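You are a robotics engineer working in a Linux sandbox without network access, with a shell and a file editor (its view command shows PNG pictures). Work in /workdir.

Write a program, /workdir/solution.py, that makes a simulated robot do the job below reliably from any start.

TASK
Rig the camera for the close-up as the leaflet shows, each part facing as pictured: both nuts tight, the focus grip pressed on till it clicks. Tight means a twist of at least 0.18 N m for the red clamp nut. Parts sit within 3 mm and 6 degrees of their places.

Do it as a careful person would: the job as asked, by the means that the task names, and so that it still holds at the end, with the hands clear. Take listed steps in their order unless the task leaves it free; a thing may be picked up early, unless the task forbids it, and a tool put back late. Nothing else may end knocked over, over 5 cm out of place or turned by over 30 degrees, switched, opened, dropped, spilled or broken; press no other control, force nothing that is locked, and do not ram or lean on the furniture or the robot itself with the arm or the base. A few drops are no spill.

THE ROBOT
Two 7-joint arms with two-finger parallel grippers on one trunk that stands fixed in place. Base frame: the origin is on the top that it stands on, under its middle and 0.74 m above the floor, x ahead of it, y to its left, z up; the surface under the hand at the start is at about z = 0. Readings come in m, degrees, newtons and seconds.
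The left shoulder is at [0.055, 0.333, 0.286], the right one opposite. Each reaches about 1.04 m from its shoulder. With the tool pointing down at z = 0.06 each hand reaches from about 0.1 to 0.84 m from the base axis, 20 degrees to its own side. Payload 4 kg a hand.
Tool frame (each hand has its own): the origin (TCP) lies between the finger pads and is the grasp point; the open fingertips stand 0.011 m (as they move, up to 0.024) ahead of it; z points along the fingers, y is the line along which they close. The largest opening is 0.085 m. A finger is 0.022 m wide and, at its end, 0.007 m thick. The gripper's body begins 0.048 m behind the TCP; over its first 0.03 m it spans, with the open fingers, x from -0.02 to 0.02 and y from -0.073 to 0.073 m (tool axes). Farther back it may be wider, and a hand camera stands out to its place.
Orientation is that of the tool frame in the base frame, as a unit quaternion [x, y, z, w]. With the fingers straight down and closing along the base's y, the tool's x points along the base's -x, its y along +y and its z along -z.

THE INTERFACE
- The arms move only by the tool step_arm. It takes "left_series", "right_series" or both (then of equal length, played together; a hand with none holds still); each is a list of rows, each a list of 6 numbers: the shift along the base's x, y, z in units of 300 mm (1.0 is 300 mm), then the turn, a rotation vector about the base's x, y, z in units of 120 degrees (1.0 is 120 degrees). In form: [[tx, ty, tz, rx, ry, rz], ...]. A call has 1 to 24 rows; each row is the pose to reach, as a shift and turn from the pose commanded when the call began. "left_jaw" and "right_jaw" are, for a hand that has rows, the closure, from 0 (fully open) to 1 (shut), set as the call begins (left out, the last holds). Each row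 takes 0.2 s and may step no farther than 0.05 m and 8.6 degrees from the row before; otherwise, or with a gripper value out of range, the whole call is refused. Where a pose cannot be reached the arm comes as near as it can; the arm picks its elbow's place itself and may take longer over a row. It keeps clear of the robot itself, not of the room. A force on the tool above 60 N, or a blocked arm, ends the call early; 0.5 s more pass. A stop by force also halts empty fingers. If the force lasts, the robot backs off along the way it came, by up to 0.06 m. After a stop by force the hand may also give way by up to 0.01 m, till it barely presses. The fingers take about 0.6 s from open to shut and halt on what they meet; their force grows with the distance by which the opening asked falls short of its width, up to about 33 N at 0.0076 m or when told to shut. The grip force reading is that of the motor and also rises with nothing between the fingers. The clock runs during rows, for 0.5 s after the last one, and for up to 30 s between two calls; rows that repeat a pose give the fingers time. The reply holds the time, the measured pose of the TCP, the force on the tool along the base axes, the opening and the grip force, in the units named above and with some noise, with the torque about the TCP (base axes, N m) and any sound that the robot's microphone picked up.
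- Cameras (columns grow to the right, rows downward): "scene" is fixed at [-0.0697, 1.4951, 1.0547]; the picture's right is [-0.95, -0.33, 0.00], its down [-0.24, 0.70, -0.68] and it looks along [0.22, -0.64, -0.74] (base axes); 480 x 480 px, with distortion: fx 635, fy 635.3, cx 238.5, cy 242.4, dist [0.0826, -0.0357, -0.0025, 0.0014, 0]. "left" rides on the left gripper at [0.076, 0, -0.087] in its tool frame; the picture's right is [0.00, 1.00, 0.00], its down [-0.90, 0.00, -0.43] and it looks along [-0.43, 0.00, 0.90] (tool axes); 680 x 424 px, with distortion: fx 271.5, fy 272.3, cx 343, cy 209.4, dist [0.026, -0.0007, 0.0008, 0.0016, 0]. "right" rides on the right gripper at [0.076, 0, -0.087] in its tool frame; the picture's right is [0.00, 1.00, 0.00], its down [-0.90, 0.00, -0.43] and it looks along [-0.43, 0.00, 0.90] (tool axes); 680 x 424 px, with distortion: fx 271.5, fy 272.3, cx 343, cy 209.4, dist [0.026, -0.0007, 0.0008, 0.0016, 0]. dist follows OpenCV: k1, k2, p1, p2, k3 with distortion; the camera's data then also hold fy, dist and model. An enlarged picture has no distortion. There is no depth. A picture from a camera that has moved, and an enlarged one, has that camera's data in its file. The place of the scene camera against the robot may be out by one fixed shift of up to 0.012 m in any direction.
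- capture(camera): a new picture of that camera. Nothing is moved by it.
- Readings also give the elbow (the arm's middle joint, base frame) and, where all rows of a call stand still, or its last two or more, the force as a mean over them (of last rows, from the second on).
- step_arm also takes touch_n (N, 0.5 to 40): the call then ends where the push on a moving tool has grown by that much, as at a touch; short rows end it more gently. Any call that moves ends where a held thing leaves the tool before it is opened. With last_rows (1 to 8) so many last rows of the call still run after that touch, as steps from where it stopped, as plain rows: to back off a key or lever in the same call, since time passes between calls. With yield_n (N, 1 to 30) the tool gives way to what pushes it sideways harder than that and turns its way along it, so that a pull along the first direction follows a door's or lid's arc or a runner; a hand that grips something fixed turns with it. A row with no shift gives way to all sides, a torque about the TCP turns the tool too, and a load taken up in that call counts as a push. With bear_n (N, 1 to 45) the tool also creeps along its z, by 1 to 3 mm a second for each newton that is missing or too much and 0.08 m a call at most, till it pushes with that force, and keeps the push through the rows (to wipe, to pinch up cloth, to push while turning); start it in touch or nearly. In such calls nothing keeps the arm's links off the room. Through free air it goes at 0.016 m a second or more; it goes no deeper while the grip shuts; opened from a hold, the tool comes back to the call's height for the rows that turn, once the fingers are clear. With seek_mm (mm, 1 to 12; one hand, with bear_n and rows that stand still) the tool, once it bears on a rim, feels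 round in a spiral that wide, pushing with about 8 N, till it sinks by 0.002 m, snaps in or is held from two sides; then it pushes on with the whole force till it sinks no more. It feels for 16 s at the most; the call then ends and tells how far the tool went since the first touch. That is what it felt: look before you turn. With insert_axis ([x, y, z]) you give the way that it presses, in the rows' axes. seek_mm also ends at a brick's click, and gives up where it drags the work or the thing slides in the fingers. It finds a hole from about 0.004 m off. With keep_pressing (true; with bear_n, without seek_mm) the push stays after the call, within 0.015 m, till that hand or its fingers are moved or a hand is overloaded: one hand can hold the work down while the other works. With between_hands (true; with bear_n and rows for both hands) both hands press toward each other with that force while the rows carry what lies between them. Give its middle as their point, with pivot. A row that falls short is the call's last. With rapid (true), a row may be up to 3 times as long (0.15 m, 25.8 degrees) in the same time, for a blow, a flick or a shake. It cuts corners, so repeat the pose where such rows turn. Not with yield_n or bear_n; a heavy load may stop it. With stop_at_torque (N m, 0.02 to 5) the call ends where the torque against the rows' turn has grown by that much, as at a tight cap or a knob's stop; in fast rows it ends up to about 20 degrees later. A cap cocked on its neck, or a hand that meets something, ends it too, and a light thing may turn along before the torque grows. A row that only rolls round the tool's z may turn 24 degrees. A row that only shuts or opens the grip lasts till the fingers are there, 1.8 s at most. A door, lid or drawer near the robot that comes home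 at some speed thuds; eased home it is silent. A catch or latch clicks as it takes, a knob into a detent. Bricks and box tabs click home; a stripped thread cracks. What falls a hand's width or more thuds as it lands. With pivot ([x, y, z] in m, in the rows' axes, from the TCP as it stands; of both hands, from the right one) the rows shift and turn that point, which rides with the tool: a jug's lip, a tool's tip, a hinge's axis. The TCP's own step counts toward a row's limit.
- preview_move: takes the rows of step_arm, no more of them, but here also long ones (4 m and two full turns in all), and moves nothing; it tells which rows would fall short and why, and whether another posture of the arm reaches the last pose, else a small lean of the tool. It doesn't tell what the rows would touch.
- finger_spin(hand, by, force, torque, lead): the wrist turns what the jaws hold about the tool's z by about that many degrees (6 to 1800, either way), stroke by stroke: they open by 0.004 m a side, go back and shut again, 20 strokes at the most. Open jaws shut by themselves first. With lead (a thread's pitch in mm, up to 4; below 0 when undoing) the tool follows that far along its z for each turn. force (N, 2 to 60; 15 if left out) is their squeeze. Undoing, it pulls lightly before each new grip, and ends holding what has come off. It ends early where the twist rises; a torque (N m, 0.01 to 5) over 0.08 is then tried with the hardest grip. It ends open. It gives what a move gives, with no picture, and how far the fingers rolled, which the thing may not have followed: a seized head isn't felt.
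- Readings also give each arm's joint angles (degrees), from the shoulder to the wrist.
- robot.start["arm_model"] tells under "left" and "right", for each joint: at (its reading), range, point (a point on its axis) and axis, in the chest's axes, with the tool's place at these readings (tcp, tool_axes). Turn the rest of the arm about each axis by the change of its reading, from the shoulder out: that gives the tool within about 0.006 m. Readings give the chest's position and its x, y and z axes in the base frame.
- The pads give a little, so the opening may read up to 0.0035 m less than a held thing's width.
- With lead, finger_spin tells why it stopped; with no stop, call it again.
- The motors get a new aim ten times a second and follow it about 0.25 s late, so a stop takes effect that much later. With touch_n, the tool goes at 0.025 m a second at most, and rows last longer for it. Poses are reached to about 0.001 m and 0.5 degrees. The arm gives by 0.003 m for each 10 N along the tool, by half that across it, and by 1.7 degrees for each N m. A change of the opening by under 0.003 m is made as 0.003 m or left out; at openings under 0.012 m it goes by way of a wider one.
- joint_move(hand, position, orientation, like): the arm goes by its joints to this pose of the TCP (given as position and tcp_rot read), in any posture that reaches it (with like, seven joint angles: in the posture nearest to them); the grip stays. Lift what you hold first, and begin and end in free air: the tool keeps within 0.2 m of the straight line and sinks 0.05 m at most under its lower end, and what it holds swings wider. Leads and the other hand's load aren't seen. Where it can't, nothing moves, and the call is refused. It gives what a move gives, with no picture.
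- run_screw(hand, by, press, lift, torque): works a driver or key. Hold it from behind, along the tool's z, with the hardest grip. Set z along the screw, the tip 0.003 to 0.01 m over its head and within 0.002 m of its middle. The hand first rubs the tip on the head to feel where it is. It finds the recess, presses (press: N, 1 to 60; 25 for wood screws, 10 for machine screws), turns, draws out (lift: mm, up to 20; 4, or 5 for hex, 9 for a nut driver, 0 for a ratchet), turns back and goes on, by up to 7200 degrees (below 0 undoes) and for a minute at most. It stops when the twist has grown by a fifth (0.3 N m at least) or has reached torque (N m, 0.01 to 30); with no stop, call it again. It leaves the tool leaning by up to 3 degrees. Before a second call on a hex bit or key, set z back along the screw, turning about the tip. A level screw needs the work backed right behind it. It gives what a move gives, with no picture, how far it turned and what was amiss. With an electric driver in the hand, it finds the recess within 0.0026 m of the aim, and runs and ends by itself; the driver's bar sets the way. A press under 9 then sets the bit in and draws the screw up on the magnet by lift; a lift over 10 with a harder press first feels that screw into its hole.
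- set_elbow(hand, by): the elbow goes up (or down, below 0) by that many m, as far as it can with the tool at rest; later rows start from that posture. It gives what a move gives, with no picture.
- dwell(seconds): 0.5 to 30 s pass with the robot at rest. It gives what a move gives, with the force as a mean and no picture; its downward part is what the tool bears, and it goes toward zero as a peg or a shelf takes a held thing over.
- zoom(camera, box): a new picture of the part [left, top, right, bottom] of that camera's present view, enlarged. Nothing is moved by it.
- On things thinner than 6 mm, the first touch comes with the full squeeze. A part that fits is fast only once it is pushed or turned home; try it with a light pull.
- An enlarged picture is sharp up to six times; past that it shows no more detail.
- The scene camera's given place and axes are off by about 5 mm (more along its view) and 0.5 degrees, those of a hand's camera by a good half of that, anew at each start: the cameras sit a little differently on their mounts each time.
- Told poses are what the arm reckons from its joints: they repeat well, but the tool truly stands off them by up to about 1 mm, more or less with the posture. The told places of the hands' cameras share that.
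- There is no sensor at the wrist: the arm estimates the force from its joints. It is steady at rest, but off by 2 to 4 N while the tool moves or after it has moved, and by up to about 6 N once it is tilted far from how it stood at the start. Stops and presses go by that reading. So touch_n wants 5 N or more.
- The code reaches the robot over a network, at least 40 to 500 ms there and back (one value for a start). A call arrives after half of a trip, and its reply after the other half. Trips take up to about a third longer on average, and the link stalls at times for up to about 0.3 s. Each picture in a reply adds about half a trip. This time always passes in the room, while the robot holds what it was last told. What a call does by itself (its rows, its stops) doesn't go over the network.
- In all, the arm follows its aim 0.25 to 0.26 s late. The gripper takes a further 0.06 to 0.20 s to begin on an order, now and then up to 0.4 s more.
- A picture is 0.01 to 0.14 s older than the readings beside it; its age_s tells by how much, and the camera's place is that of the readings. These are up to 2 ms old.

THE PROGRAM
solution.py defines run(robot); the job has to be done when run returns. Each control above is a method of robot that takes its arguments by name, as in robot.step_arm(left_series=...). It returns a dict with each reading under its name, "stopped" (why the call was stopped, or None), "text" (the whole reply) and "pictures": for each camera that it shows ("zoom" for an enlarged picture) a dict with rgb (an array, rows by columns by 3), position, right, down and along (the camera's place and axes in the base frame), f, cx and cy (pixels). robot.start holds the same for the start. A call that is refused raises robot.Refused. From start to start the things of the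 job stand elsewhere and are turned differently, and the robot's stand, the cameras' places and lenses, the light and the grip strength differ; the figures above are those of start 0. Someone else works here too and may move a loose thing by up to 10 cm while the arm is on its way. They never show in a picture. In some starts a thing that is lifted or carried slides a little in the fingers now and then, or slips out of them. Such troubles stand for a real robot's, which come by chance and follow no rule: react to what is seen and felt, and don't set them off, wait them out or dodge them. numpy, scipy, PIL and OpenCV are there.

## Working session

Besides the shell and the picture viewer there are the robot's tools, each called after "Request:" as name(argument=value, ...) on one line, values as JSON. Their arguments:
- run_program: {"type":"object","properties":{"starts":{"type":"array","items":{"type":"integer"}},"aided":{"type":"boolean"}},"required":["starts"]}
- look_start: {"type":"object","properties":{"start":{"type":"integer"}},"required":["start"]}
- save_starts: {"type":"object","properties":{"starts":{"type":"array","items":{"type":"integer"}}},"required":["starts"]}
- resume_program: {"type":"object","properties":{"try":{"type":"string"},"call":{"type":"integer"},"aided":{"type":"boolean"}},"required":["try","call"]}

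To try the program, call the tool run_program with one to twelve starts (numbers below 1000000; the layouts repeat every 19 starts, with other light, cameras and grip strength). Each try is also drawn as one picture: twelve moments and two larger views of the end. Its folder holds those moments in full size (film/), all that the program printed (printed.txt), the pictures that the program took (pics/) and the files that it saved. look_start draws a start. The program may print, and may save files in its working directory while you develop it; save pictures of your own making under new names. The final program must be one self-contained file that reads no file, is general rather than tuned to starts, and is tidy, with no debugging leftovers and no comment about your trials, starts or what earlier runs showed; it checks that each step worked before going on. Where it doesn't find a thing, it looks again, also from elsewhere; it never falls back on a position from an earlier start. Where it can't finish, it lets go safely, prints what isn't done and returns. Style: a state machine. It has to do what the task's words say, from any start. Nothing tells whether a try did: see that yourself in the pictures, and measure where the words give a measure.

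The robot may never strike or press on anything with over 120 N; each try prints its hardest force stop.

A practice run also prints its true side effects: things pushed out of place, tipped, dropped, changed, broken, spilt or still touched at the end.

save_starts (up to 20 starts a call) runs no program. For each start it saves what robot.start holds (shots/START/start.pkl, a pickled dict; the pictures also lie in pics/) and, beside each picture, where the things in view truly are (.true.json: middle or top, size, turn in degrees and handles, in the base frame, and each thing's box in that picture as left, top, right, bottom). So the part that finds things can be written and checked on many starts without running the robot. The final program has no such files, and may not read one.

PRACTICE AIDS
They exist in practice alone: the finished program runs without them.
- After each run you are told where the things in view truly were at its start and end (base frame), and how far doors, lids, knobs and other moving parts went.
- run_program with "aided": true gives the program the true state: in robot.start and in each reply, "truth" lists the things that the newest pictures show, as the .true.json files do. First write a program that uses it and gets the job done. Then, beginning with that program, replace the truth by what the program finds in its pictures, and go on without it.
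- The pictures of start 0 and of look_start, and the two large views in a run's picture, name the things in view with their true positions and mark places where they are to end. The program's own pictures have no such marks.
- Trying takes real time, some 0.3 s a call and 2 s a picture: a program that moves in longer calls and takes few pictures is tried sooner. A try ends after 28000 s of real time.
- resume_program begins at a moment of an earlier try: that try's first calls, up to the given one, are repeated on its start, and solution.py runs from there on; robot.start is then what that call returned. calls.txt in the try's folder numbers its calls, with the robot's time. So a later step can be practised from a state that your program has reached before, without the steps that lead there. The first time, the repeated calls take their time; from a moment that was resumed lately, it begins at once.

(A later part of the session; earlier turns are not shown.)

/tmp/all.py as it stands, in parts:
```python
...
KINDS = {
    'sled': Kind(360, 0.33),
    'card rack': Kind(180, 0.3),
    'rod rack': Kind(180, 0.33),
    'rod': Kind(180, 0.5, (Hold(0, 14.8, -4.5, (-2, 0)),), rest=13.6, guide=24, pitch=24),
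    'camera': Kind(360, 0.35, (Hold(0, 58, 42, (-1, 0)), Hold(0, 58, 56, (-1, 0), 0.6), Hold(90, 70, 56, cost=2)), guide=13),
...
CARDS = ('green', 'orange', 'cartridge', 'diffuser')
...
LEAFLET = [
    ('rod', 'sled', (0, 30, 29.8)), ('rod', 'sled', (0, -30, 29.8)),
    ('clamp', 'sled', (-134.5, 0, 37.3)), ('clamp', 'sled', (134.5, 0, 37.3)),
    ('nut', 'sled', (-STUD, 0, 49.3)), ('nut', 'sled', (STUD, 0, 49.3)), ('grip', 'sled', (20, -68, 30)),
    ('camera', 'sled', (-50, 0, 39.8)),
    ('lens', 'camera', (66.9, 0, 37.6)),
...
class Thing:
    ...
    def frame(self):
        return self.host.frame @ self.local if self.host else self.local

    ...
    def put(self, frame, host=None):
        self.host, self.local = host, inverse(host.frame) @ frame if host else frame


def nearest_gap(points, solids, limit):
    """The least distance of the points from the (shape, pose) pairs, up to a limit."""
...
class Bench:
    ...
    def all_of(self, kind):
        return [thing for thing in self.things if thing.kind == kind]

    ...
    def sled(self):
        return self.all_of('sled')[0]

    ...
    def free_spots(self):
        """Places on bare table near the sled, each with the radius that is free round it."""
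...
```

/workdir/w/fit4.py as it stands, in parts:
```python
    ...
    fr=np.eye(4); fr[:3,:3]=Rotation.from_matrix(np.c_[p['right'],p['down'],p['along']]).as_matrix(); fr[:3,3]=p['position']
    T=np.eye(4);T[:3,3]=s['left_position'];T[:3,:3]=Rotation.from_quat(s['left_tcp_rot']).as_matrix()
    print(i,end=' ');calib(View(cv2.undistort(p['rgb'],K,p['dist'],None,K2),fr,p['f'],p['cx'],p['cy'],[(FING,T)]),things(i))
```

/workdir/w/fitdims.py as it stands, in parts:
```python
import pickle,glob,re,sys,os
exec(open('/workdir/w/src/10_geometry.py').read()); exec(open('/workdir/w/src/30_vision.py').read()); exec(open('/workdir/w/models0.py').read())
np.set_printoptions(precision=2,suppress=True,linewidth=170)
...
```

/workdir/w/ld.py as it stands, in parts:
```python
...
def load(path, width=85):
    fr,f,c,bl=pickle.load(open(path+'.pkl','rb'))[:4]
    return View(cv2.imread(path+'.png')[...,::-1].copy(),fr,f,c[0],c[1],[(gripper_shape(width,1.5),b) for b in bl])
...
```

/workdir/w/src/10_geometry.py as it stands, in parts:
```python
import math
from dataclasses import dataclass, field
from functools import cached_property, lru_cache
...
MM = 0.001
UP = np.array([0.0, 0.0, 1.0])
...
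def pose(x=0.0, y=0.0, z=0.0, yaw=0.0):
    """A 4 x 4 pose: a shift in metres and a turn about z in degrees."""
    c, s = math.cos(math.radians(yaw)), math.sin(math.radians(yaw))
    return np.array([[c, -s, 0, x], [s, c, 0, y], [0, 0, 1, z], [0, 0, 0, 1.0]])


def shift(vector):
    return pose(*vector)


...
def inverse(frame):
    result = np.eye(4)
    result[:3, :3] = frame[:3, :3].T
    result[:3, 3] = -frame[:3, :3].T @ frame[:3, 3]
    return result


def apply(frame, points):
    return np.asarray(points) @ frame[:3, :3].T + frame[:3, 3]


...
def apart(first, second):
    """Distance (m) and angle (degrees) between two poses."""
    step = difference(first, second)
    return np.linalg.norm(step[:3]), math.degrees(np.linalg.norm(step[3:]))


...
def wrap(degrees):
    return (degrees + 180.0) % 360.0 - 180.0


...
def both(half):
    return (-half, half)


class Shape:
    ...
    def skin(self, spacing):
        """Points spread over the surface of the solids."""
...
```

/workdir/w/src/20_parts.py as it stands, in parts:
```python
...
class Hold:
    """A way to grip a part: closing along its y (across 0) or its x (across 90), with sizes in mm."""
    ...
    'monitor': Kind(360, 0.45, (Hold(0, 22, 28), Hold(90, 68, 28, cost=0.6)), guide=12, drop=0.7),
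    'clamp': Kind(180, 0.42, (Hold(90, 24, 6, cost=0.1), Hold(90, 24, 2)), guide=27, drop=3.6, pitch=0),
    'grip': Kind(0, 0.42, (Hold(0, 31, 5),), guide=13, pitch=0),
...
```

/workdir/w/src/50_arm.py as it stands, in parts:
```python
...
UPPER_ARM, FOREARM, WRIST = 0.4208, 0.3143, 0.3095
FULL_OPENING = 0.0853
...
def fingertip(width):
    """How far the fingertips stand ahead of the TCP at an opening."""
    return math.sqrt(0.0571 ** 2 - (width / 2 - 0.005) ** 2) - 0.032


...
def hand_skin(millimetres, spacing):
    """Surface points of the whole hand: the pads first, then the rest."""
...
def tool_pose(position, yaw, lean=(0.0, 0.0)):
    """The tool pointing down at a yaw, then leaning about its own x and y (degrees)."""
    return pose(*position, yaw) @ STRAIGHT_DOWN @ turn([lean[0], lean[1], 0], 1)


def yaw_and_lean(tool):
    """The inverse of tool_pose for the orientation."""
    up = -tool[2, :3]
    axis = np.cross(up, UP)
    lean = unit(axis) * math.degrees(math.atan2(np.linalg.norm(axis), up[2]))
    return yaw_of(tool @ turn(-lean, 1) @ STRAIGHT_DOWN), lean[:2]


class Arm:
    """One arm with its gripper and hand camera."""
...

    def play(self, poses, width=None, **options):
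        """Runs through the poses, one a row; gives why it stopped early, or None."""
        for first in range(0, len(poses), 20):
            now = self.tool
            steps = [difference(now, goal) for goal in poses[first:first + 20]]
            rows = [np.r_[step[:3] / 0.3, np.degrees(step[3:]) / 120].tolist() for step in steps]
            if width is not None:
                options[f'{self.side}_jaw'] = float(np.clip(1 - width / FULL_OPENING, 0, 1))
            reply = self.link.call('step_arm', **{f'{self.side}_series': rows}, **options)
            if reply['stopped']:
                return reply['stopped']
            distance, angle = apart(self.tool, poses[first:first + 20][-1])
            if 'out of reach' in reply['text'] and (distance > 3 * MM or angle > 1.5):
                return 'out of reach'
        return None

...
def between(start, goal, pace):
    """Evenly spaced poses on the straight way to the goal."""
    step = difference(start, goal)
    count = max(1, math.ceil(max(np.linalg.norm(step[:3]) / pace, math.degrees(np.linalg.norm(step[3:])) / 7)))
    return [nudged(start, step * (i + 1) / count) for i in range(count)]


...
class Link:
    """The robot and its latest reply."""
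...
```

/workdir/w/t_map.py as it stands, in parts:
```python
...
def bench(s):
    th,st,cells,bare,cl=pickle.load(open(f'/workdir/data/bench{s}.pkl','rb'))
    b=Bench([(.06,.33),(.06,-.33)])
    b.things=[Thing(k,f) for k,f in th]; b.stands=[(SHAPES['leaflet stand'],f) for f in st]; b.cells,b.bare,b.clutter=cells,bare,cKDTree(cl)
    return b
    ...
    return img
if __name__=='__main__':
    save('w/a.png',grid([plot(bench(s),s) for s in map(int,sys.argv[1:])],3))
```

View /workdir/w/a.png

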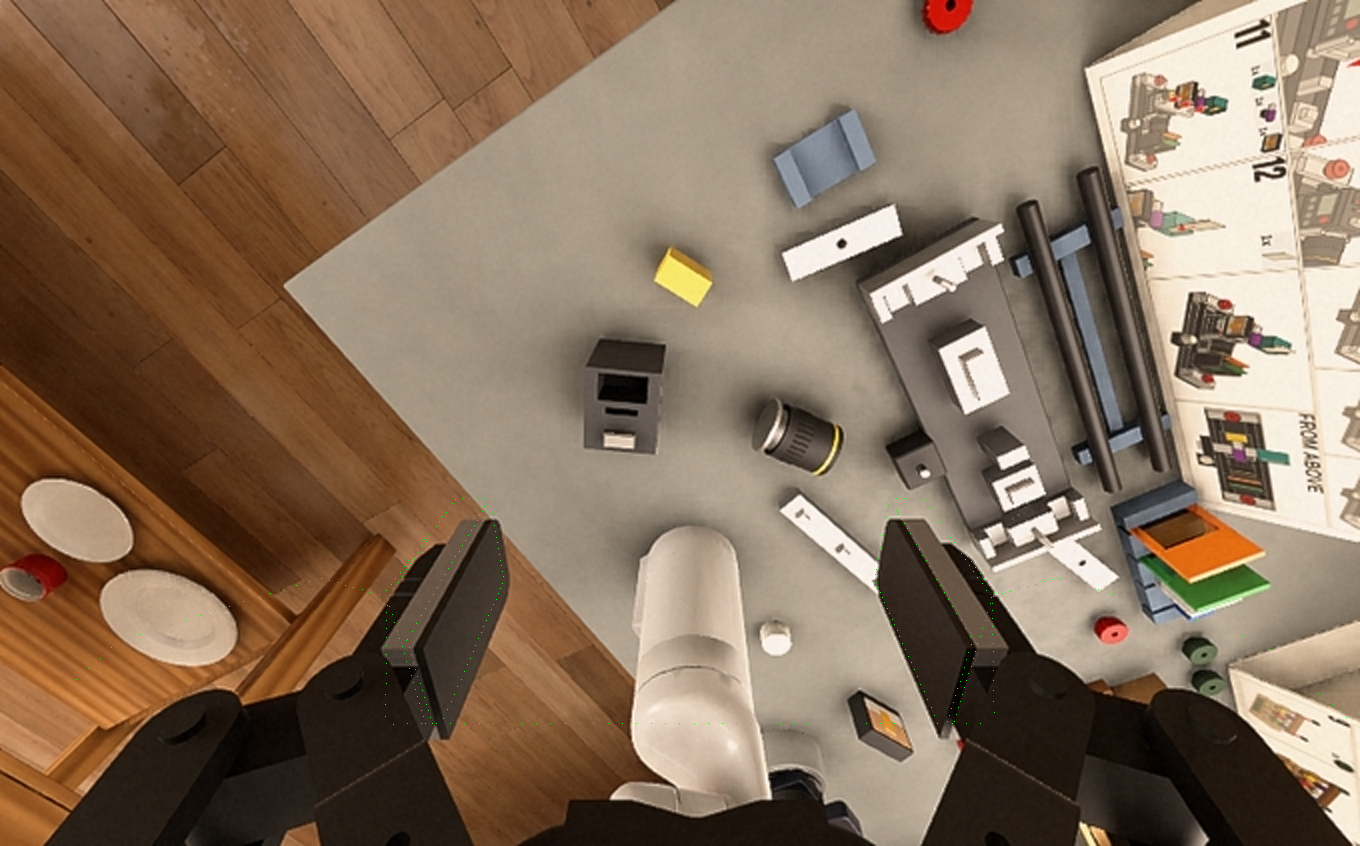

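```bash
cd /workdir; cat > w/src/60_planner.py <<'EOF'


# ---------------------------------------------------------------- planning

PITCHES = (0, 12, -12, 24, -24, 36, -36, 48, -48)
CARRY_HEIGHT = 0.085
PICK_MARGINS, RELEASE_MARGINS = (9 * MM, 6 * MM, 4 * MM), (4 * MM, 2.5 * MM)


@dataclass(frozen=True, eq=False)
class Grasp:
    """The tool's pose in a part's frame, and the part's width between the pads."""
    tool: np.ndarray
    width: float
    pitch: float
    cost: float


@dataclass
class Access:
    """How the open hand gets to a grasp or away from it: its opening and the direction that leads away."""
    opening: float
    way: np.ndarray
    cost: float


@dataclass
class Move:
    """One pick and place; the seat is in the host's frame, or on the table if there is no host."""
    arm: Arm
    part: Thing
    grasp: Grasp
    entry: Access
    host: Thing
    seat: np.ndarray
    exit: Access
    cost: float

    @property
    def goal(self):
        return self.host.frame @ self.seat if self.host else self.seat


@lru_cache(maxsize=None)
def grasps_of(kind):
    grasps = []
    for hold in KINDS[kind].holds:
        tip = fingertip(hold.width * MM)
        for yaw in range(0, 360, 180 if KINDS[kind].period else 30):
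            for pitch in PITCHES:
                tool = tool_pose((0, 0, 0), hold.across + yaw, (0, pitch))
                lowest = apply(tool, [(x, 0, tip) for x in both(0.011)])[:, 2].min()
                contact = apply(tool, (-pitch / 48 * 6 * MM, 0, tip - 7 * MM))
                tool[:3, 3] = np.array([*hold.spot, hold.tips]) * MM - (*contact[:2], lowest)
                grasps.append(Grasp(tool, hold.width * MM, pitch, hold.cost + (pitch / 26) ** 2))
    return sorted(grasps, key=lambda grasp: grasp.cost)


@lru_cache(maxsize=None)
def coarse_skin(shape):
    return shape.skin(0.012)


def raised(frame, height, way=UP):
    return shift(way * height) @ frame


class Planner:
    """Finds grasps, viewpoints and ways that the arms can take without touching anything."""

    def __init__(self, bench, arms):
        self.bench, self.arms = bench, arms
        self.rests = {arm: arm.tool for arm in arms}
        self.failed = []

    def reaches(self, arm, tool):
        """Whether the arm can take the pose, clear of the resting arm and of what is tall."""
        links = arm.links(tool)
        if links is None or abs(arm.posture(tool)[0][6]) > 166:
            return False
        other = next(other for other in self.arms if other is not arm)
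        resting = other.links(self.rests[other])
        if resting is not None and np.linalg.norm(links[:, None] - resting, axis=2).min() < 0.16:
            return False
        return nearest_gap(links[6:-5], self.bench.robot[:1] + self.bench.stands, 0.07) >= 0.07

    def gap(self, tool, width, solids, limit, spacing=3.5 * MM):
        """The hand's room among the solids, up to a limit; the robot's own body counts as wider."""
        pads, rest = (apply(tool, points) for points in hand_skin(round(width / MM), spacing))
        if pads[:, 2].min() < 0.8 * MM or rest[:, 2].min() < 6 * MM:
            return -1.0
        limit = min(nearest_gap(pads, solids, limit), nearest_gap(rest, solids, limit + 2 * MM) - 2 * MM)
        return min(limit, nearest_gap(rest, self.bench.robot, limit + 0.014) - 0.014)

    def access(self, arm, shape, frame, grasp, solids, margins):
        """The best way for the arm to take a part at this pose and lift it, or to leave it there."""
        tool, need = frame @ grasp.tool, margins[-1] * 0.4
        for height in (0, 0.02, 0.05, 0.1):
            lifted = raised(tool, height)
            if not self.reaches(arm, lifted) or self.gap(lifted, grasp.width, solids, need) < need:
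                return None
        for rank, margin in enumerate(margins):
            opening = min(max(grasp.width + 2 * margin, 0.0125), FULL_OPENING)
            for way in (-tool[:3, 2], UP)[:2 if grasp.pitch else 1]:
                poses = [raised(tool, distance, way) for distance in (0, 0.01, 0.025, 0.05, 0.1)]
                room = min(self.gap(at, opening, solids + [(shape, frame)], 2 * need) for at in poses)
                if room >= need and self.reaches(arm, poses[-1]):
                    pads = apply(tool, hand_skin(round(opening / MM), 0.01)[0])
                    cluttered = self.bench.clutter.query(pads)[0].min() < 7 * MM
                    return Access(opening, way, 0.25 * rank + 0.8 * (2 - room / need) + 2 * cluttered)
        return None

    def entry(self, arm, part, frame, grasp):
        if any(tried is grasp and by is arm and apart(at, frame)[0] < 0.01 for by, tried, at in self.failed):
            return None
        return self.access(arm, part.shape, frame, grasp, self.bench.solids(part), PICK_MARGINS)

    def exit(self, arm, part, goal, grasp, margins=RELEASE_MARGINS):
        access = self.access(arm, part.shape, goal, grasp, self.bench.solids(part), margins)
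        if access:
            roll = abs(arm.posture(goal @ grasp.tool)[0][6])
            access.cost += roll / 90 if part.kind == 'nut' else max(roll - 150, 0) / 30
        return access

    def fittings(self, part, host, seat, keep=None):
        """The ways to put a part on its seat, cheapest first, each as a move without an entry."""
        traits, moves = KINDS[part.kind], []
        for arm in self.arms:
            for grasp in grasps_of(part.kind):
                if abs(grasp.pitch) > traits.pitch or keep and (arm, grasp) != keep:
                    continue
                for yaw in range(0, 360, traits.period or 30):
                    goal = host.frame @ seat @ pose(yaw=yaw)
                    access = self.exit(arm, part, goal, grasp)
                    if access:
                        flipped = part.kind in CARDS and apart(part.frame, goal)[1] > 120
                        cost = grasp.cost + access.cost + 1.5 * flipped + 0.8 * (arm.side == 'right')
                        moves.append(Move(arm, part, grasp, None, host, seat @ pose(yaw=yaw), access, cost))
        return sorted(moves, key=lambda move: move.cost)

    def cheapest(self, fittings, frame, limit=math.inf):
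        """The cheapest of the fittings that can start with the part at this pose."""
        best, entries = None, {}
        for move in fittings:
            if move.cost >= limit:
                break
            if (move.arm, move.grasp) not in entries:
                entries[move.arm, move.grasp] = self.entry(move.arm, move.part, frame, move.grasp)
            entry = entries[move.arm, move.grasp]
            if entry and move.cost + entry.cost < limit:
                limit = move.cost + entry.cost
                best = replace(move, entry=entry, cost=limit)
        return best

    def staging(self, part, fittings, limit):
        """A move that sets the part down on bare table where one of the fittings can start."""
        picks = [(arm, grasp, self.entry(arm, part, part.frame, grasp)) for arm in self.arms for grasp in grasps_of(part.kind)]
        picks = sorted(((grasp.cost / 2 + entry.cost + 0.4 * (arm.side == 'right'), arm, grasp, entry)
                        for arm, grasp, entry in picks if entry), key=lambda pick: pick[0])[:6]
        best, shape, traits = None, part.shape, KINDS[part.kind]
        spots = [spot for spot, room in self.bench.free_spots() if room > np.hypot(*(shape.high - shape.low)[:2]) / 2 + 0.01]
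        for spot in spots if picks and part.kind not in CARDS + ('rod',) else ():
            for yaw in range(0, 360, 45):
                seat = pose(*spot, -shape.low[2], yaw) @ shift(-shape.middle * [1, 1, 0])
                later = self.cheapest(fittings, seat, limit - STAGING - picks[0][0])
                for cost, arm, grasp, entry in picks if later else ():
                    cost += STAGING + later.cost
                    access = cost < limit and self.exit(arm, part, seat, grasp, PICK_MARGINS)
                    if access and cost + access.cost < limit:
                        best = Move(arm, part, grasp, entry, None, seat, access, cost + access.cost)
                        limit = best.cost - 0.3
        return best

    def plan(self, part, host, seat):
        """The next move that brings the part toward its seat, or None."""
        fittings = self.fittings(part, host, seat)
        direct = self.cheapest(fittings, part.frame)
        if fittings and (not direct or direct.cost > fittings[0].cost + STAGING):
            return self.staging(part, fittings, direct.cost if direct else math.inf) or direct
        return direct

    def is_free(self, arm, tool, width, solids, room, load=None):
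        """Whether the hand, with its (shape, pose in the tool's frame) load, has this much room."""
        if not self.reaches(arm, tool) or self.gap(tool, width, solids, room, 0.01) < room:
            return False
        return not load or nearest_gap(apply(tool @ load[1], coarse_skin(load[0])), solids, room) >= room

    def route(self, arm, goal, width, solids, load=None):
        """Poses that lead up, round the shoulder and down to the goal, or None."""
        start = arm.tool
        if apart(start, goal)[0] < 0.06 and apart(start, goal)[1] < 30:
            poses = between(start, goal, 0.03)
            if all(self.is_free(arm, at, width, solids, 2 * MM, load) for at in between(start, goal, 0.01)):
                return poses
        hanging = [at[2, 3] - apply(at @ load[1], load[0].corners)[:, 2].min() if load else 0.025 for at in (start, goal)]
        for height in CARRY_HEIGHT + np.array([0, 0.03, 0.06, 0.09, 0.13, 0.17, 0.22]):
            ends = [raised(at, max(height + below - at[2, 3], 0)) for at, below in zip((start, goal), hanging)]
            rising, sinking = between(start, ends[0], 0.04), between(ends[1], goal, 0.04)
            if not all(self.is_free(arm, at, width, solids, MM, load) for at in rising[1:] + sinking[:-1]):
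                continue
            for bulge in (0, 0.07, -0.07, 0.14, -0.14):
                fine = arm.swing(*ends, bulge, 0.5)
                if all(self.is_free(arm, at, width, solids, 0.012 if 0 < i < len(fine) - 2 else 3 * MM, load)
                       for i, at in enumerate(fine)):
                    poses = rising + arm.swing(*ends, bulge) + sinking
                    return [at for at, last in zip(poses, [start] + poses) if not np.allclose(at, last)] or [goal]
        return None

    def vantage(self, arm, target, distance, yaw, lean=0.0, spread=40):
        """A free pose from which the camera sees the target, as near as can be to the wish."""
        solids = self.bench.solids()
        wishes = [(farther / 0.04 + abs(aside) / 25 + math.hypot(*tilt) / 14, farther, aside, tilt)
                  for farther in (0, 0.04, 0.09) for aside in range(-spread, spread + 1, 20)
                  for tilt in ((0, 0), (0, 15), (0, -15), (18, 0), (-18, 0), (0, 30), (0, -30), (33, 0), (-33, 0))]
        for _, farther, aside, tilt in sorted(wishes, key=lambda wish: wish[0]):
            tool = tool_pose(target, yaw + aside, np.add(tilt, (0, lean))) @ pose(z=-distance - farther)
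            if self.is_free(arm, tool, FULL_OPENING, solids, 0.014):
                return tool
        return None


STAGING = 3.0
EOF
python3 - <<'EOF'
import re
p='/workdir/w/src/10_geometry.py'; s=open(p).read()
s=s.replace("from dataclasses import dataclass, field","from dataclasses import dataclass, replace"); open(p,'w').write(s)
p='/workdir/w/src/50_arm.py'; s=open(p).read()
s=s.replace('''    def play(self, poses''','''    def links(self, tool):
        """Points along the upper arm, forearm and hand, or None where the pose is out of reach."""
        posture = self.posture(tool)
        if posture is None:
            return None
        joints = [self.shoulder, posture[1], tool[:3, 3] - WRIST * tool[:3, 2], tool[:3, 3]]
        return np.vstack([np.linspace(a, b, 6) for a, b in zip(joints, joints[1:])])

    def polar(self, tool):
        """Radius and bearing from the shoulder, height, yaw and the two leans."""
        offset, (yaw, lean) = tool[:2, 3] - self.shoulder[:2], yaw_and_lean(tool)
        return np.r_[np.hypot(*offset), math.degrees(math.atan2(offset[1], offset[0])), tool[2, 3], yaw, lean]

    def at_polar(self, radius, bearing, height, yaw, *lean):
        place = apply(pose(*self.shoulder[:2], 0, bearing), (radius, 0, height))
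        return tool_pose(place, yaw, lean or (0, 0))

    def swing(self, start, goal, bulge=0.0, pace=1.0):
        """Poses on an arc round the shoulder; the hand rolls the way that keeps its last joint within range."""
        first, last = self.polar(start), self.polar(goal)
        postures = [self.posture(at) for at in (start, goal)]
        rolls = [posture[0][6] if posture else self.sign * wrap(at[1] + 180 - at[3])
                 for posture, at in zip(postures, (first, last))]
        yaw = first[3] + last[1] - first[1] - self.sign * (rolls[1] - rolls[0])
        last[3] = yaw + wrap(last[3] - yaw)
        step = last - first
        length = np.linalg.norm([abs(step[0]) + 3.2 * abs(bulge), step[2],
                                 math.radians(step[1]) * (max(first[0], last[0]) + max(bulge, 0))])
        count = int(max(length / 0.044, np.linalg.norm(step[3:]) / 7.5) / pace) + 1
        return [self.at_polar(*(first + step * t + [bulge * math.sin(math.pi * t), 0, 0, 0, 0, 0]))
                for t in np.arange(1, count + 1) / count]

    def play(self, poses''')
open(p,'w').write(s)
EOF
cat > w/t_plan.py <<'EOF'
exec(open('/workdir/w/t_map.py').read().split("if __name__")[0])
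class Rob:
    def __init__(s,n): s.start=pickle.load(open(f'/workdir/shots/{n}/start.pkl','rb'))
def park(arm,y):
    az=100 if arm.side=='left' else math.degrees(math.asin(np.clip((y-0.62+0.33)/0.27,-0.87,0.77)))
    return arm.at_polar(0.3 if arm.side=='left' else .27,az,.36,az+180)
def setpose(arm,t):
    arm.link.reply={**arm.link.reply,arm.side+'_position':t[:3,3],arm.side+'_tcp_rot':Rotation.from_matrix(t[:3,:3]).as_quat()}
for s in map(int,sys.argv[1:]):
    b=bench(s); link=Link(Rob(s)); arms=[Arm(link,'left'),Arm(link,'right')]
    for a in arms: setpose(a,park(a,b.sled.frame[1,3]))
    P=Planner(b,arms); out=[]; t0=time.time(); last=arms[0]
    for kind,hk,at in LEAFLET:
        for rep in range(3):
            parts=[t for t in b.all_of(kind) if t.host is None]
            if not parts: out.append(f'{kind}:MISSING'); break
            host=b.all_of(hk)[0]; seat=shift(np.array(at)*MM)
            ms=[m for m in (P.plan(p,host,seat) for p in parts) if m]
            if not ms:
                out.append(f'{kind}:NOPLAN({len(P.fittings(parts[0],host,seat))})'); parts[0].put(host.frame@seat,host); break
            m=min(ms,key=lambda m:m.cost); fl=''
            if m.arm is not last:
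                if not P.route(last,P.rests[last],.085,b.solids()): fl+=' NOPARK'
                setpose(last,P.rests[last]); last=m.arm
            tool=m.part.frame@m.grasp.tool
            if not P.route(m.arm,raised(tool,.1,m.entry.way),m.entry.opening,b.solids()): fl+=' NOROUTE1'
            setpose(m.arm,raised(tool,.05))
            hov=raised(m.goal@m.grasp.tool,KINDS[kind].guide*MM+.015)
            if not P.route(m.arm,hov,m.grasp.width,b.solids(m.part),(m.part.shape,inverse(m.grasp.tool))): fl+=' NOROUTE2'
            setpose(m.arm,raised(m.goal@m.grasp.tool,.1,m.exit.way))
            if m.cost>.9 or fl or not m.host: out.append(f"{kind}:{m.arm.side[0]}{'' if m.host else ' STAGE'} p{m.grasp.pitch} w{m.grasp.width*1e3:.0f} c{m.cost:.1f}{fl}")
            m.part.put(m.goal,m.host)
            if m.host: break
    print(s,f'{time.time()-t0:.0f}s',' | '.join(out),flush=True)
EOF
(python3 w/t_plan.py 0 2 > w/o1.txt 2>&1 &) ; python3 w/t_plan.py 1 3; sleep 5; cat w/o1.txt
```

```text
1 5s rod:NOPLAN(0) | rod:NOPLAN(0) | clamp:NOPLAN(0) | clamp:NOPLAN(0) | nut:NOPLAN(0) | nut:NOPLAN(0) | grip:NOPLAN(0) | camera:NOPLAN(0) | lens:NOPLAN(0) | cartridge:NOPLAN(0) | battery:NOPLAN(0) | hood:NOPLAN(0) | orange:NOPLAN(0) | green:NOPLAN(0) | bar:NOPLAN(0) | microphone:NOPLAN(0) | floodlight:NOPLAN(0) | monitor:NOPLAN(0) | diffuser:NOPLAN(0)
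3 4s rod:NOPLAN(0) | rod:NOPLAN(0) | clamp:NOPLAN(0) | clamp:NOPLAN(0) | nut:NOPLAN(0) | nut:NOPLAN(0) | grip:NOPLAN(0) | camera:NOPLAN(0) | lens:NOPLAN(0) | cartridge:NOPLAN(0) | battery:NOPLAN(0) | hood:NOPLAN(0) | orange:NOPLAN(0) | green:NOPLAN(0) | bar:NOPLAN(0) | microphone:NOPLAN(0) | floodlight:NOPLAN(0) | monitor:NOPLAN(0) | diffuser:NOPLAN(0)
0 3s rod:NOPLAN(0) | rod:NOPLAN(0) | clamp:NOPLAN(0) | clamp:NOPLAN(0) | nut:NOPLAN(0) | nut:NOPLAN(0) | grip:NOPLAN(0) | camera:NOPLAN(0) | lens:NOPLAN(0) | cartridge:NOPLAN(0) | battery:NOPLAN(0) | hood:NOPLAN(0) | orange:NOPLAN(0) | green:NOPLAN(0) | bar:NOPLAN(0) | microphone:NOPLAN(0) | floodlight:NOPLAN(0) | monitor:NOPLAN(0) | diffuser:NOPLAN(0)
2 2s rod:NOPLAN(0) | rod:NOPLAN(0) | clamp:NOPLAN(0) | clamp:NOPLAN(0) | nut:NOPLAN(0) | nut:NOPLAN(0) | grip:NOPLAN(0) | camera:NOPLAN(0) | lens:NOPLAN(0) | cartridge:MISSING | battery:NOPLAN(0) | hood:NOPLAN(0) | orange:NOPLAN(0) | green:NOPLAN(0) | bar:NOPLAN(0) | microphone:NOPLAN(0) | floodlight:NOPLAN(0) | monitor:NOPLAN(0) | diffuser:NOPLAN(0)
```

```bash
cd /workdir; python3 - <<'EOF'
p='/workdir/w/src/60_planner.py'; s=open(p).read()
s=s.replace("""        limit = min(nearest_gap(pads, solids, limit), nearest_gap(rest, solids, limit + 2 * MM) - 2 * MM)
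        return min(limit, nearest_gap(rest, self.bench.robot, limit + 0.014) - 0.014)
""","""        return min(nearest_gap(pads, solids, limit), nearest_gap(rest, solids, limit + 3 * MM) - 2 * MM,
                   nearest_gap(rest, self.bench.robot, limit + 15 * MM) - 14 * MM)
""")
open(p,'w').write(s)
EOF
(python3 w/t_plan.py 0 2 4 6 8 10 12 14 16 18 > w/o1.txt 2>&1 &) ; python3 w/t_plan.py 1 3 5 7 9 11 13 15 17; sleep 25; cat w/o1.txt
```

```text
1 22s clamp:NOPLAN(0) | clamp:NOPLAN(0) | camera:l p-24 w70 c2.9
3 16s rod:l p0 w15 c1.7 | clamp:NOPLAN(0) | clamp:NOPLAN(0) | grip:l STAGE p-24 w31 c3.4 | lens:r p24 w48 c1.7 | bar:l STAGE p-24 w26 c3.4
5 23s rod:l p0 w15 c1.4 | clamp:NOPLAN(0) | clamp:NOPLAN(0) | nut:l STAGE p-24 w29 c3.6 | battery:MISSING | monitor:l p-24 w68 c1.5
7 24s clamp:NOPLAN(0) | clamp:NOPLAN(0) | nut:l STAGE p-24 w29 c3.7 | camera:l STAGE p-48 w58 c4.9 | bar:l p12 w26 c0.2 NOROUTE2
9 20s rod:l p0 w15 c1.2 | clamp:NOPLAN(0) | clamp:NOPLAN(0)
11 25s rod:l p0 w15 c1.0 | clamp:NOPLAN(0) | clamp:NOPLAN(0) | nut:l STAGE p-12 w29 c3.6 | nut:NOPLAN(264) | lens:l p-24 w48 c1.5 | bar:l STAGE p-24 w26 c4.3 | microphone:r STAGE p-36 w24 c4.4 NOROUTE2 | floodlight:l p0 w54 c0.0 NOROUTE1 NOROUTE2
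13 21s clamp:NOPLAN(0) | clamp:NOPLAN(0) | nut:r p0 w29 c0.9
15 24s rod:r p-24 w15 c1.7 | clamp:NOPLAN(0) | clamp:NOPLAN(0) | nut:r STAGE p-24 w29 c3.9 | nut:l STAGE p-36 w29 c4.1 | grip:l STAGE p-24 w31 c3.4 | bar:l p-12 w26 c1.5
17 28s clamp:NOPLAN(0) | clamp:NOPLAN(0) | nut:l STAGE p-36 w29 c4.2 | camera:l p-36 w70 c3.9 | lens:l p-36 w48 c1.9
0 14s rod:NOPLAN(15) | clamp:NOPLAN(0) | clamp:NOPLAN(0) | grip:l STAGE p-24 w31 c3.4
2 15s clamp:NOPLAN(0) | clamp:NOPLAN(0) | nut:l STAGE p-12 w29 c3.5 | grip:l STAGE p12 w31 c3.1 | cartridge:MISSING | battery:l STAGE p0 w21 c3.5
4 21s clamp:NOPLAN(0) | clamp:NOPLAN(0) | nut:r p0 w29 c0.9 | lens:r p12 w48 c1.0 | floodlight:l p-36 w37 c3.9 NOROUTE2
6 20s clamp:NOPLAN(0) | clamp:NOPLAN(0) | nut:l STAGE p-24 w29 c3.5 | nut:l STAGE p-36 w29 c4.3 | bar:r STAGE p24 w26 c4.5
8 25s clamp:NOPLAN(0) | clamp:NOPLAN(0) | nut:NOPLAN(276) | grip:l STAGE p-24 w31 c3.4 | camera:l p-36 w58 c2.2 | microphone:l STAGE p-48 w24 c4.7
10 25s rod:NOPLAN(30) | clamp:NOPLAN(0) | clamp:NOPLAN(0) | nut:r p0 w29 c0.9 | grip:l STAGE p-24 w31 c3.4 | bar:l p12 w26 c1.0
12 25s clamp:NOPLAN(0) | clamp:NOPLAN(0) | nut:l STAGE p12 w29 c3.5 | camera:l p-24 w58 c1.2 | lens:l p-24 w48 c1.5 | monitor:NOPLAN(40)
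14 30s clamp:NOPLAN(0) | clamp:NOPLAN(0) | nut:l STAGE p-24 w29 c3.5 | nut:l STAGE p-36 w29 c4.1
16 24s clamp:NOPLAN(0) | clamp:NOPLAN(0) | nut:l STAGE p-12 w29 c3.3 | bar:r STAGE p36 w26 c6.8 | bar:r p12 w26 c1.4
18 20s rod:l p0 w15 c1.5 | clamp:NOPLAN(0) | clamp:NOPLAN(0) | nut:l STAGE p-12 w29 c3.3 | nut:l STAGE p-12 w29 c3.3 | grip:l STAGE p12 w31 c3.1 | bar:l STAGE p-36 w26 c4.0 | floodlight:l p-24 w37 c2.9
```

```bash
cd /workdir; python3 - <<'EOF'
p='/workdir/w/src/20_parts.py'; s=open(p).read()
s=s.replace("(Hold(90, 24, 6, cost=0.1), Hold(90, 24, 2)), guide=27, drop=3.6","(Hold(90, 24, 4.5, cost=0.1), Hold(90, 24, 2)), guide=27, drop=5.8")
open(p,'w').write(s)
p='/workdir/w/src/60_planner.py'; s=open(p).read()
s=s.replace("goal = host.frame @ seat @ pose(yaw=yaw)","goal = raised(host.frame @ seat @ pose(yaw=yaw), traits.drop * MM)")
open(p,'w').write(s)
EOF
python3 w/t_map.py 7 8 11 12 15 16
```

```text
(no output)
```

View /workdir/w/a.png

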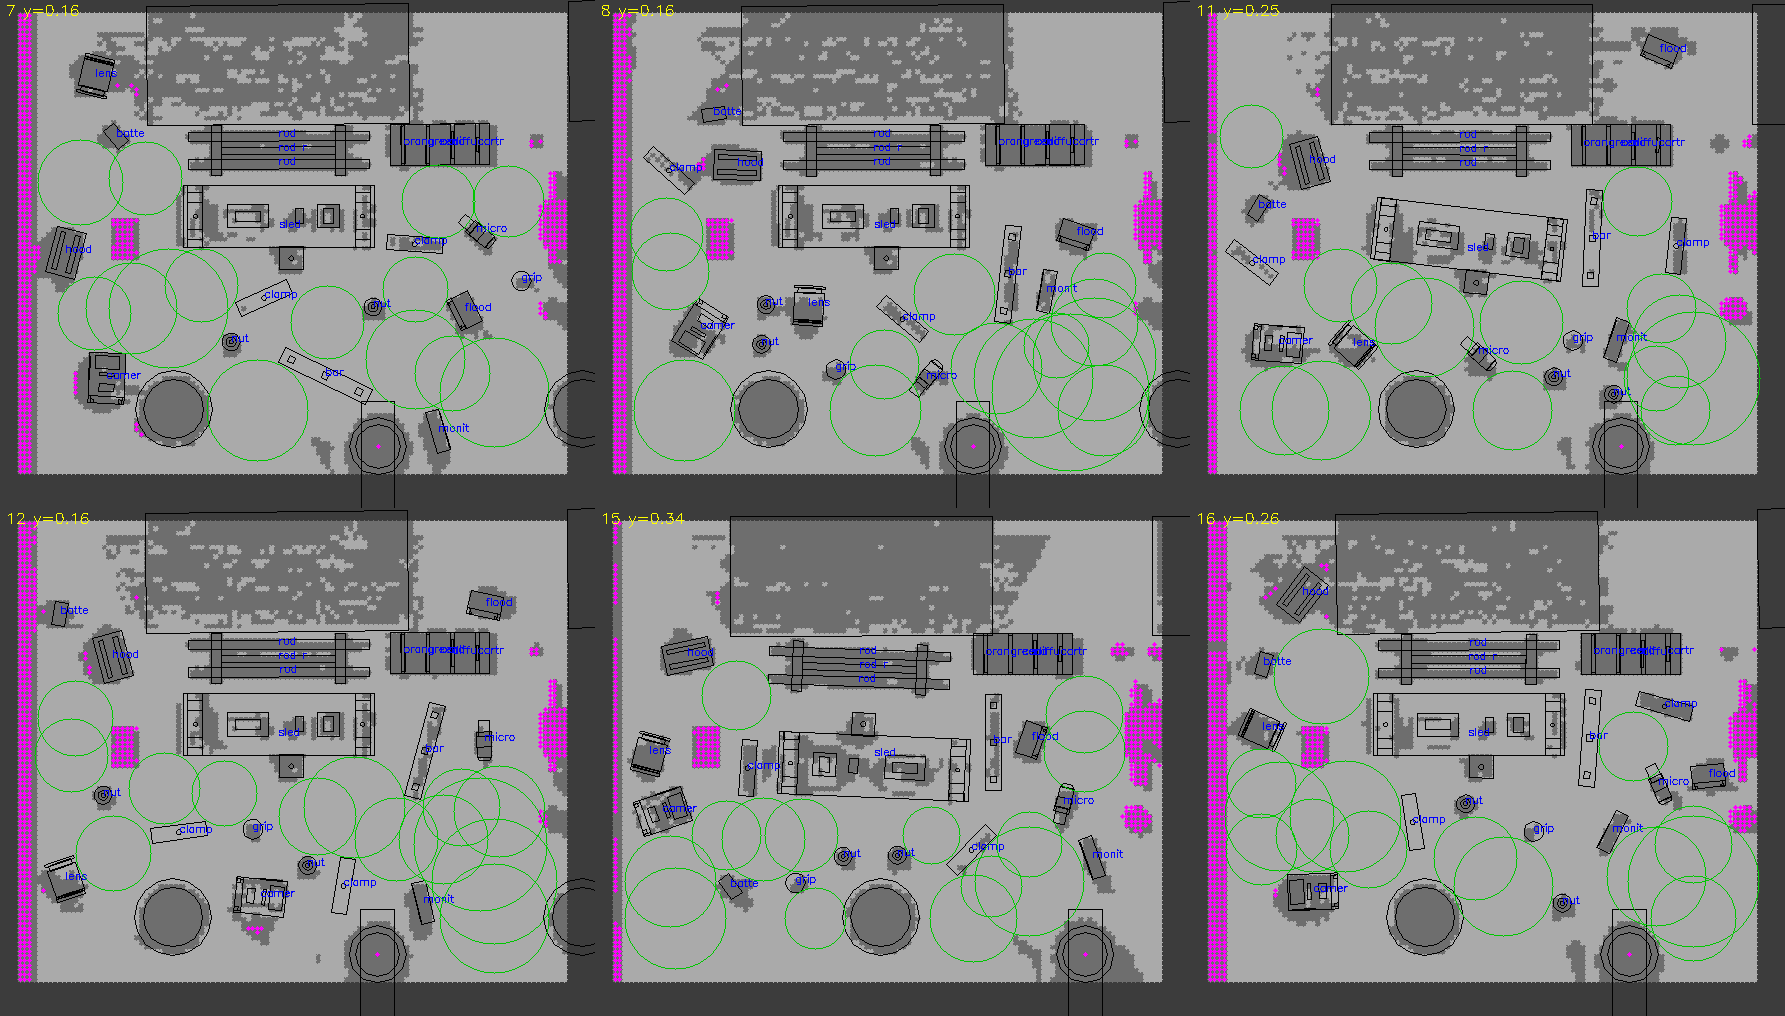

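```bash
cd /workdir; cat > /tmp/d.py <<'EOF'
exec(open('/workdir/w/t_plan.py').read().split("for s in map")[0])
import collections
for s,kind,xy in ((8,'nut',(.165,.34)),(11,'nut',(.085,.01)),(12,'monitor',(.08,-.07))):
    b=bench(s); link=Link(Rob(s)); arms=[Arm(link,'left'),Arm(link,'right')]
    for a in arms: setpose(a,park(a,b.sled.frame[1,3]))
    P=Planner(b,arms)
    part=min(b.all_of(kind),key=lambda t:np.linalg.norm(t.frame[:2,3]-xy)); print(s,part.frame[:3,3])
    if kind=='monitor': b.things=[t for t in b.things if t.kind in('sled','monitor')]
    for arm in arms:
        C=collections.Counter()
        for g in grasps_of(kind):
            tool=part.frame@g.tool; why='ok' if P.entry(arm,part,part.frame,g) else 'open'
            for h in (0.1,.05,.02,0):
                t=raised(tool,h)
                if arm.posture(t) is None: why=f'posture{h}'
                elif not P.reaches(arm,t): why=f'reach{h}'
                elif P.gap(t,g.width,b.solids(part),.0016)<.0016: why=f'gap{h}'
            C[why]+=1
        print(arm.side,dict(C))
EOF
python3 /tmp/d.py
```

```text
8 [ 0.165  0.341 -0.   ]
left {'posture0': 86, 'reach0': 11, 'gap0': 11}
right {'reach0': 48, 'posture0': 46, 'gap0': 11, 'reach0.1': 1, 'open': 1, 'gap0.02': 1}
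11 [0.084 0.012 0.   ]
left {'gap0': 48, 'reach0': 36, 'posture0': 24}
right {'gap0': 47, 'reach0': 37, 'posture0': 24}
12 [ 0.084 -0.074 -0.   ]
left {'gap0': 14, 'reach0': 14, 'posture0': 8}
right {'gap0': 21, 'posture0': 8, 'reach0': 7}
```

```bash
cd /workdir; python3 - <<'EOF'
p='/workdir/w/src/60_planner.py'; s=open(p).read()
s=s.replace("if links is None or abs(arm.posture(tool)[0][6]) > 166:","if links is None:")
s=s.replace("limit + 15 * MM) - 14 * MM","limit + 11 * MM) - 10 * MM")
s=s.replace("48, -48)","48, -48, 60)")
a=s.index("    def access("); b=s.index("    def entry(")
s=s[:a]+'''    def access(self, arm, shape, frame, grasp, solids, margins, straight):
        """The best way to take a part at this pose, or to leave it there; it moves straight up for a stretch."""
        tool, need = frame @ grasp.tool, margins[-1] * 0.4
        load = (shape, inverse(grasp.tool))

        def clear(poses, width, obstacles):
            return all(self.reaches(arm, at) and self.gap(at, width, obstacles, need) >= need for at in poses)

        top = raised(tool, straight)
        if not clear((tool, raised(tool, straight / 2), top), grasp.width, solids):
            return None
        ways = [way for way in (-tool[:3, 2], UP)[:2 if grasp.pitch else 1]
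                if all(self.is_free(arm, raised(top, distance, way), grasp.width, solids, need, load)
                       for distance in (0.02, 0.045, BACK_OFF))]
        roll = max(abs(arm.posture(tool)[0][6]) - 150, 0) / 20
        for rank, margin in enumerate(margins):
            opening = min(max(grasp.width + 2 * margin, 0.0125), FULL_OPENING)
            for way in ways:
                poses = [raised(tool, distance, way) for distance in (0, 0.01, 0.025, 0.05, BACK_OFF)]
                if clear(poses, opening, solids + [(shape, frame)]):
                    room = self.gap(tool, opening, solids, 2 * need)
                    pads = apply(tool, hand_skin(round(opening / MM), 0.01)[0])
                    cluttered = self.bench.clutter.query(pads)[0].min() < 7 * MM
                    return Access(opening, way, straight, 0.25 * rank + 0.8 * (2 - room / need) + 2 * cluttered + roll)
        return None

'''+s[b:]
s=s.replace("""        return self.access(arm, part.shape, frame, grasp, self.bench.solids(part), PICK_MARGINS)
""","""        straight = KINDS[part.kind].guide * MM + 5 * MM if part.host else 0.022 if part.kind in CARDS else 0.012
        return self.access(arm, part.shape, frame, grasp, self.bench.solids(part), PICK_MARGINS, straight)
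""")
a=s.index("    def exit("); b=s.index("    def fittings(")
s=s[:a]+s[b:]
s=s.replace("access = self.exit(arm, part, goal, grasp)","access = self.access(arm, part.shape, goal, grasp, solids, RELEASE_MARGINS, (traits.guide + 15) * MM)")
s=s.replace("traits, moves = KINDS[part.kind], []","traits, solids, moves = KINDS[part.kind], self.bench.solids(part), []")
s=s.replace("""                        moves.append(Move(""","""                        cost += abs(arm.posture(goal @ grasp.tool)[0][6]) / 90 * (part.kind == 'nut')
                        moves.append(Move(""")
s=s.replace("self.exit(arm, part, seat, grasp, PICK_MARGINS)","self.access(arm, shape, seat, grasp, solids, PICK_MARGINS, 0.012)")
s=s.replace("best, shape, traits = None, part.shape, KINDS[part.kind]","best, shape, solids = None, part.shape, self.bench.solids(part)")
s=s.replace("    way: np.ndarray\n","    way: np.ndarray\n    straight: float\n")
s=s.replace("\n\nSTAGING = 3.0\n","").replace("CARRY_HEIGHT = 0.085\n","CARRY_HEIGHT, BACK_OFF = 0.085, 0.08\nSTAGING = 3.0\n")
open(p,'w').write(s)
p='/workdir/w/t_plan.py'; s=open(p).read()
s=s.replace("raised(tool,.1,m.entry.way)","raised(tool,BACK_OFF,m.entry.way)").replace("raised(tool,.05)","raised(raised(tool,m.entry.straight),BACK_OFF,m.entry.way)")
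s=s.replace("hov=raised(m.goal@m.grasp.tool,KINDS[kind].guide*MM+.015)","hov=raised(m.goal@m.grasp.tool,m.exit.straight+KINDS[kind].drop*MM)").replace("raised(m.goal@m.grasp.tool,.1,m.exit.way)","raised(m.goal@m.grasp.tool,BACK_OFF,m.exit.way)")
s=s.replace("c{m.cost:.1f}{fl}","c{m.cost:.1f} q{m.arm.posture(tool)[0][6]:.0f}{fl}")
open(p,'w').write(s)
EOF
python3 w/t_plan.py 0 2 4 6 8 10 12 14 16 18 > w/o1.txt 2>&1 &
python3 w/t_plan.py 1 3 5 7 9 11 13 15 17; wait; cat w/o1.txt
```

```text
1 33s clamp:r p0 w24 c1.0 q-142 | camera:l p-24 w70 c2.9 q-1
3 27s rod:l p0 w15 c1.7 q94 | clamp:NOPLAN(4) | clamp:NOPLAN(8) | grip:l STAGE p-24 w31 c3.4 q-1 | lens:r p12 w48 c1.0 q53 | bar:l STAGE p-24 w26 c3.4 q5
5 35s rod:l p0 w15 c1.4 q58 | nut:l STAGE p-24 w29 c3.5 q3 | battery:MISSING | monitor:l p-12 w68 c1.2 q-50
7 38s nut:l STAGE p-24 w29 c3.6 q2 | camera:l p-36 w58 c1.9 q2 | bar:r p-12 w26 c1.4 q-12
9 26s rod:l p0 w15 c1.2 q58
11 31s rod:l p0 w15 c1.0 q-99 | nut:l STAGE p-12 w29 c3.3 q-6 | nut:NOPLAN(288) | lens:l p-24 w48 c1.5 q-1 | bar:l STAGE p-24 w26 c4.3 q-22 | microphone:r STAGE p-24 w24 c3.8 q94 | floodlight:l p0 w54 c0.0 q-12 NOROUTE1 NOROUTE2
13 27s clamp:r STAGE p48 w24 c6.3 q136 | nut:r p0 w29 c0.9 q102
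15 31s rod:r p-24 w15 c1.7 q-138 | clamp:l STAGE p-24 w24 c3.5 q-2 | nut:r STAGE p-24 w29 c3.9 q-103 | nut:l STAGE p-36 w29 c4.0 q-1 | grip:l STAGE p-24 w31 c3.4 q3 | bar:l p-12 w26 c1.5 q-19
17 34s nut:l STAGE p-36 w29 c4.0 q3 | camera:l p-36 w58 c1.9 q2 | lens:l p-36 w48 c1.9 q2
0 21s rod:NOPLAN(15) | grip:l STAGE p-24 w31 c3.4 q-2
2 24s nut:l STAGE p-12 w29 c3.2 q29 | grip:l STAGE p-12 w31 c3.1 q22 | cartridge:MISSING | battery:l STAGE p0 w21 c3.5 q-82
4 33s nut:r p0 w29 c0.9 q92 | lens:r p12 w48 c1.0 q13 | floodlight:l p-24 w37 c2.9 q-88 NOROUTE2
6 32s clamp:r STAGE p0 w24 c3.5 q-105 | clamp:l STAGE p-36 w24 c4.1 q-2 | nut:l STAGE p-24 w29 c3.4 q-3 | nut:r STAGE p-24 w29 c3.9 q-88 | bar:r STAGE p24 w26 c4.7 q-111
8 38s nut:r STAGE p-24 w29 c4.0 q-85 | grip:l STAGE p-24 w31 c3.4 q0 | camera:l p-36 w58 c1.9 q6 | microphone:l p-36 w24 c2.4 q-10
10 32s rod:NOPLAN(30) | nut:r p0 w29 c0.9 q108 | grip:l STAGE p-24 w31 c3.4 q1 | bar:l p12 w26 c1.0 q-83
12 34s clamp:l STAGE p12 w24 c3.5 q148 | clamp:l STAGE p-36 w24 c4.1 q-6 | nut:l STAGE p-12 w29 c3.3 q20 | lens:l p-24 w48 c1.5 q8
14 39s nut:l STAGE p-24 w29 c3.5 q2 | nut:r STAGE p-24 w29 c4.0 q-106
16 32s clamp:l STAGE p-24 w24 c3.6 q-0 | nut:l STAGE p-12 w29 c3.2 q-9 | bar:r STAGE p36 w26 c6.0 q-146 NOROUTE2
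18 25s rod:l p0 w15 c1.5 q122 | clamp:l STAGE p-36 w24 c4.1 q-7 | nut:l STAGE p-12 w29 c3.2 q-7 | nut:l STAGE p-12 w29 c3.2 q31 | grip:l STAGE p-12 w31 c3.1 q19 | bar:l STAGE p-36 w26 c4.0 q-0 | floodlight:l p-24 w37 c2.9 q-1
```

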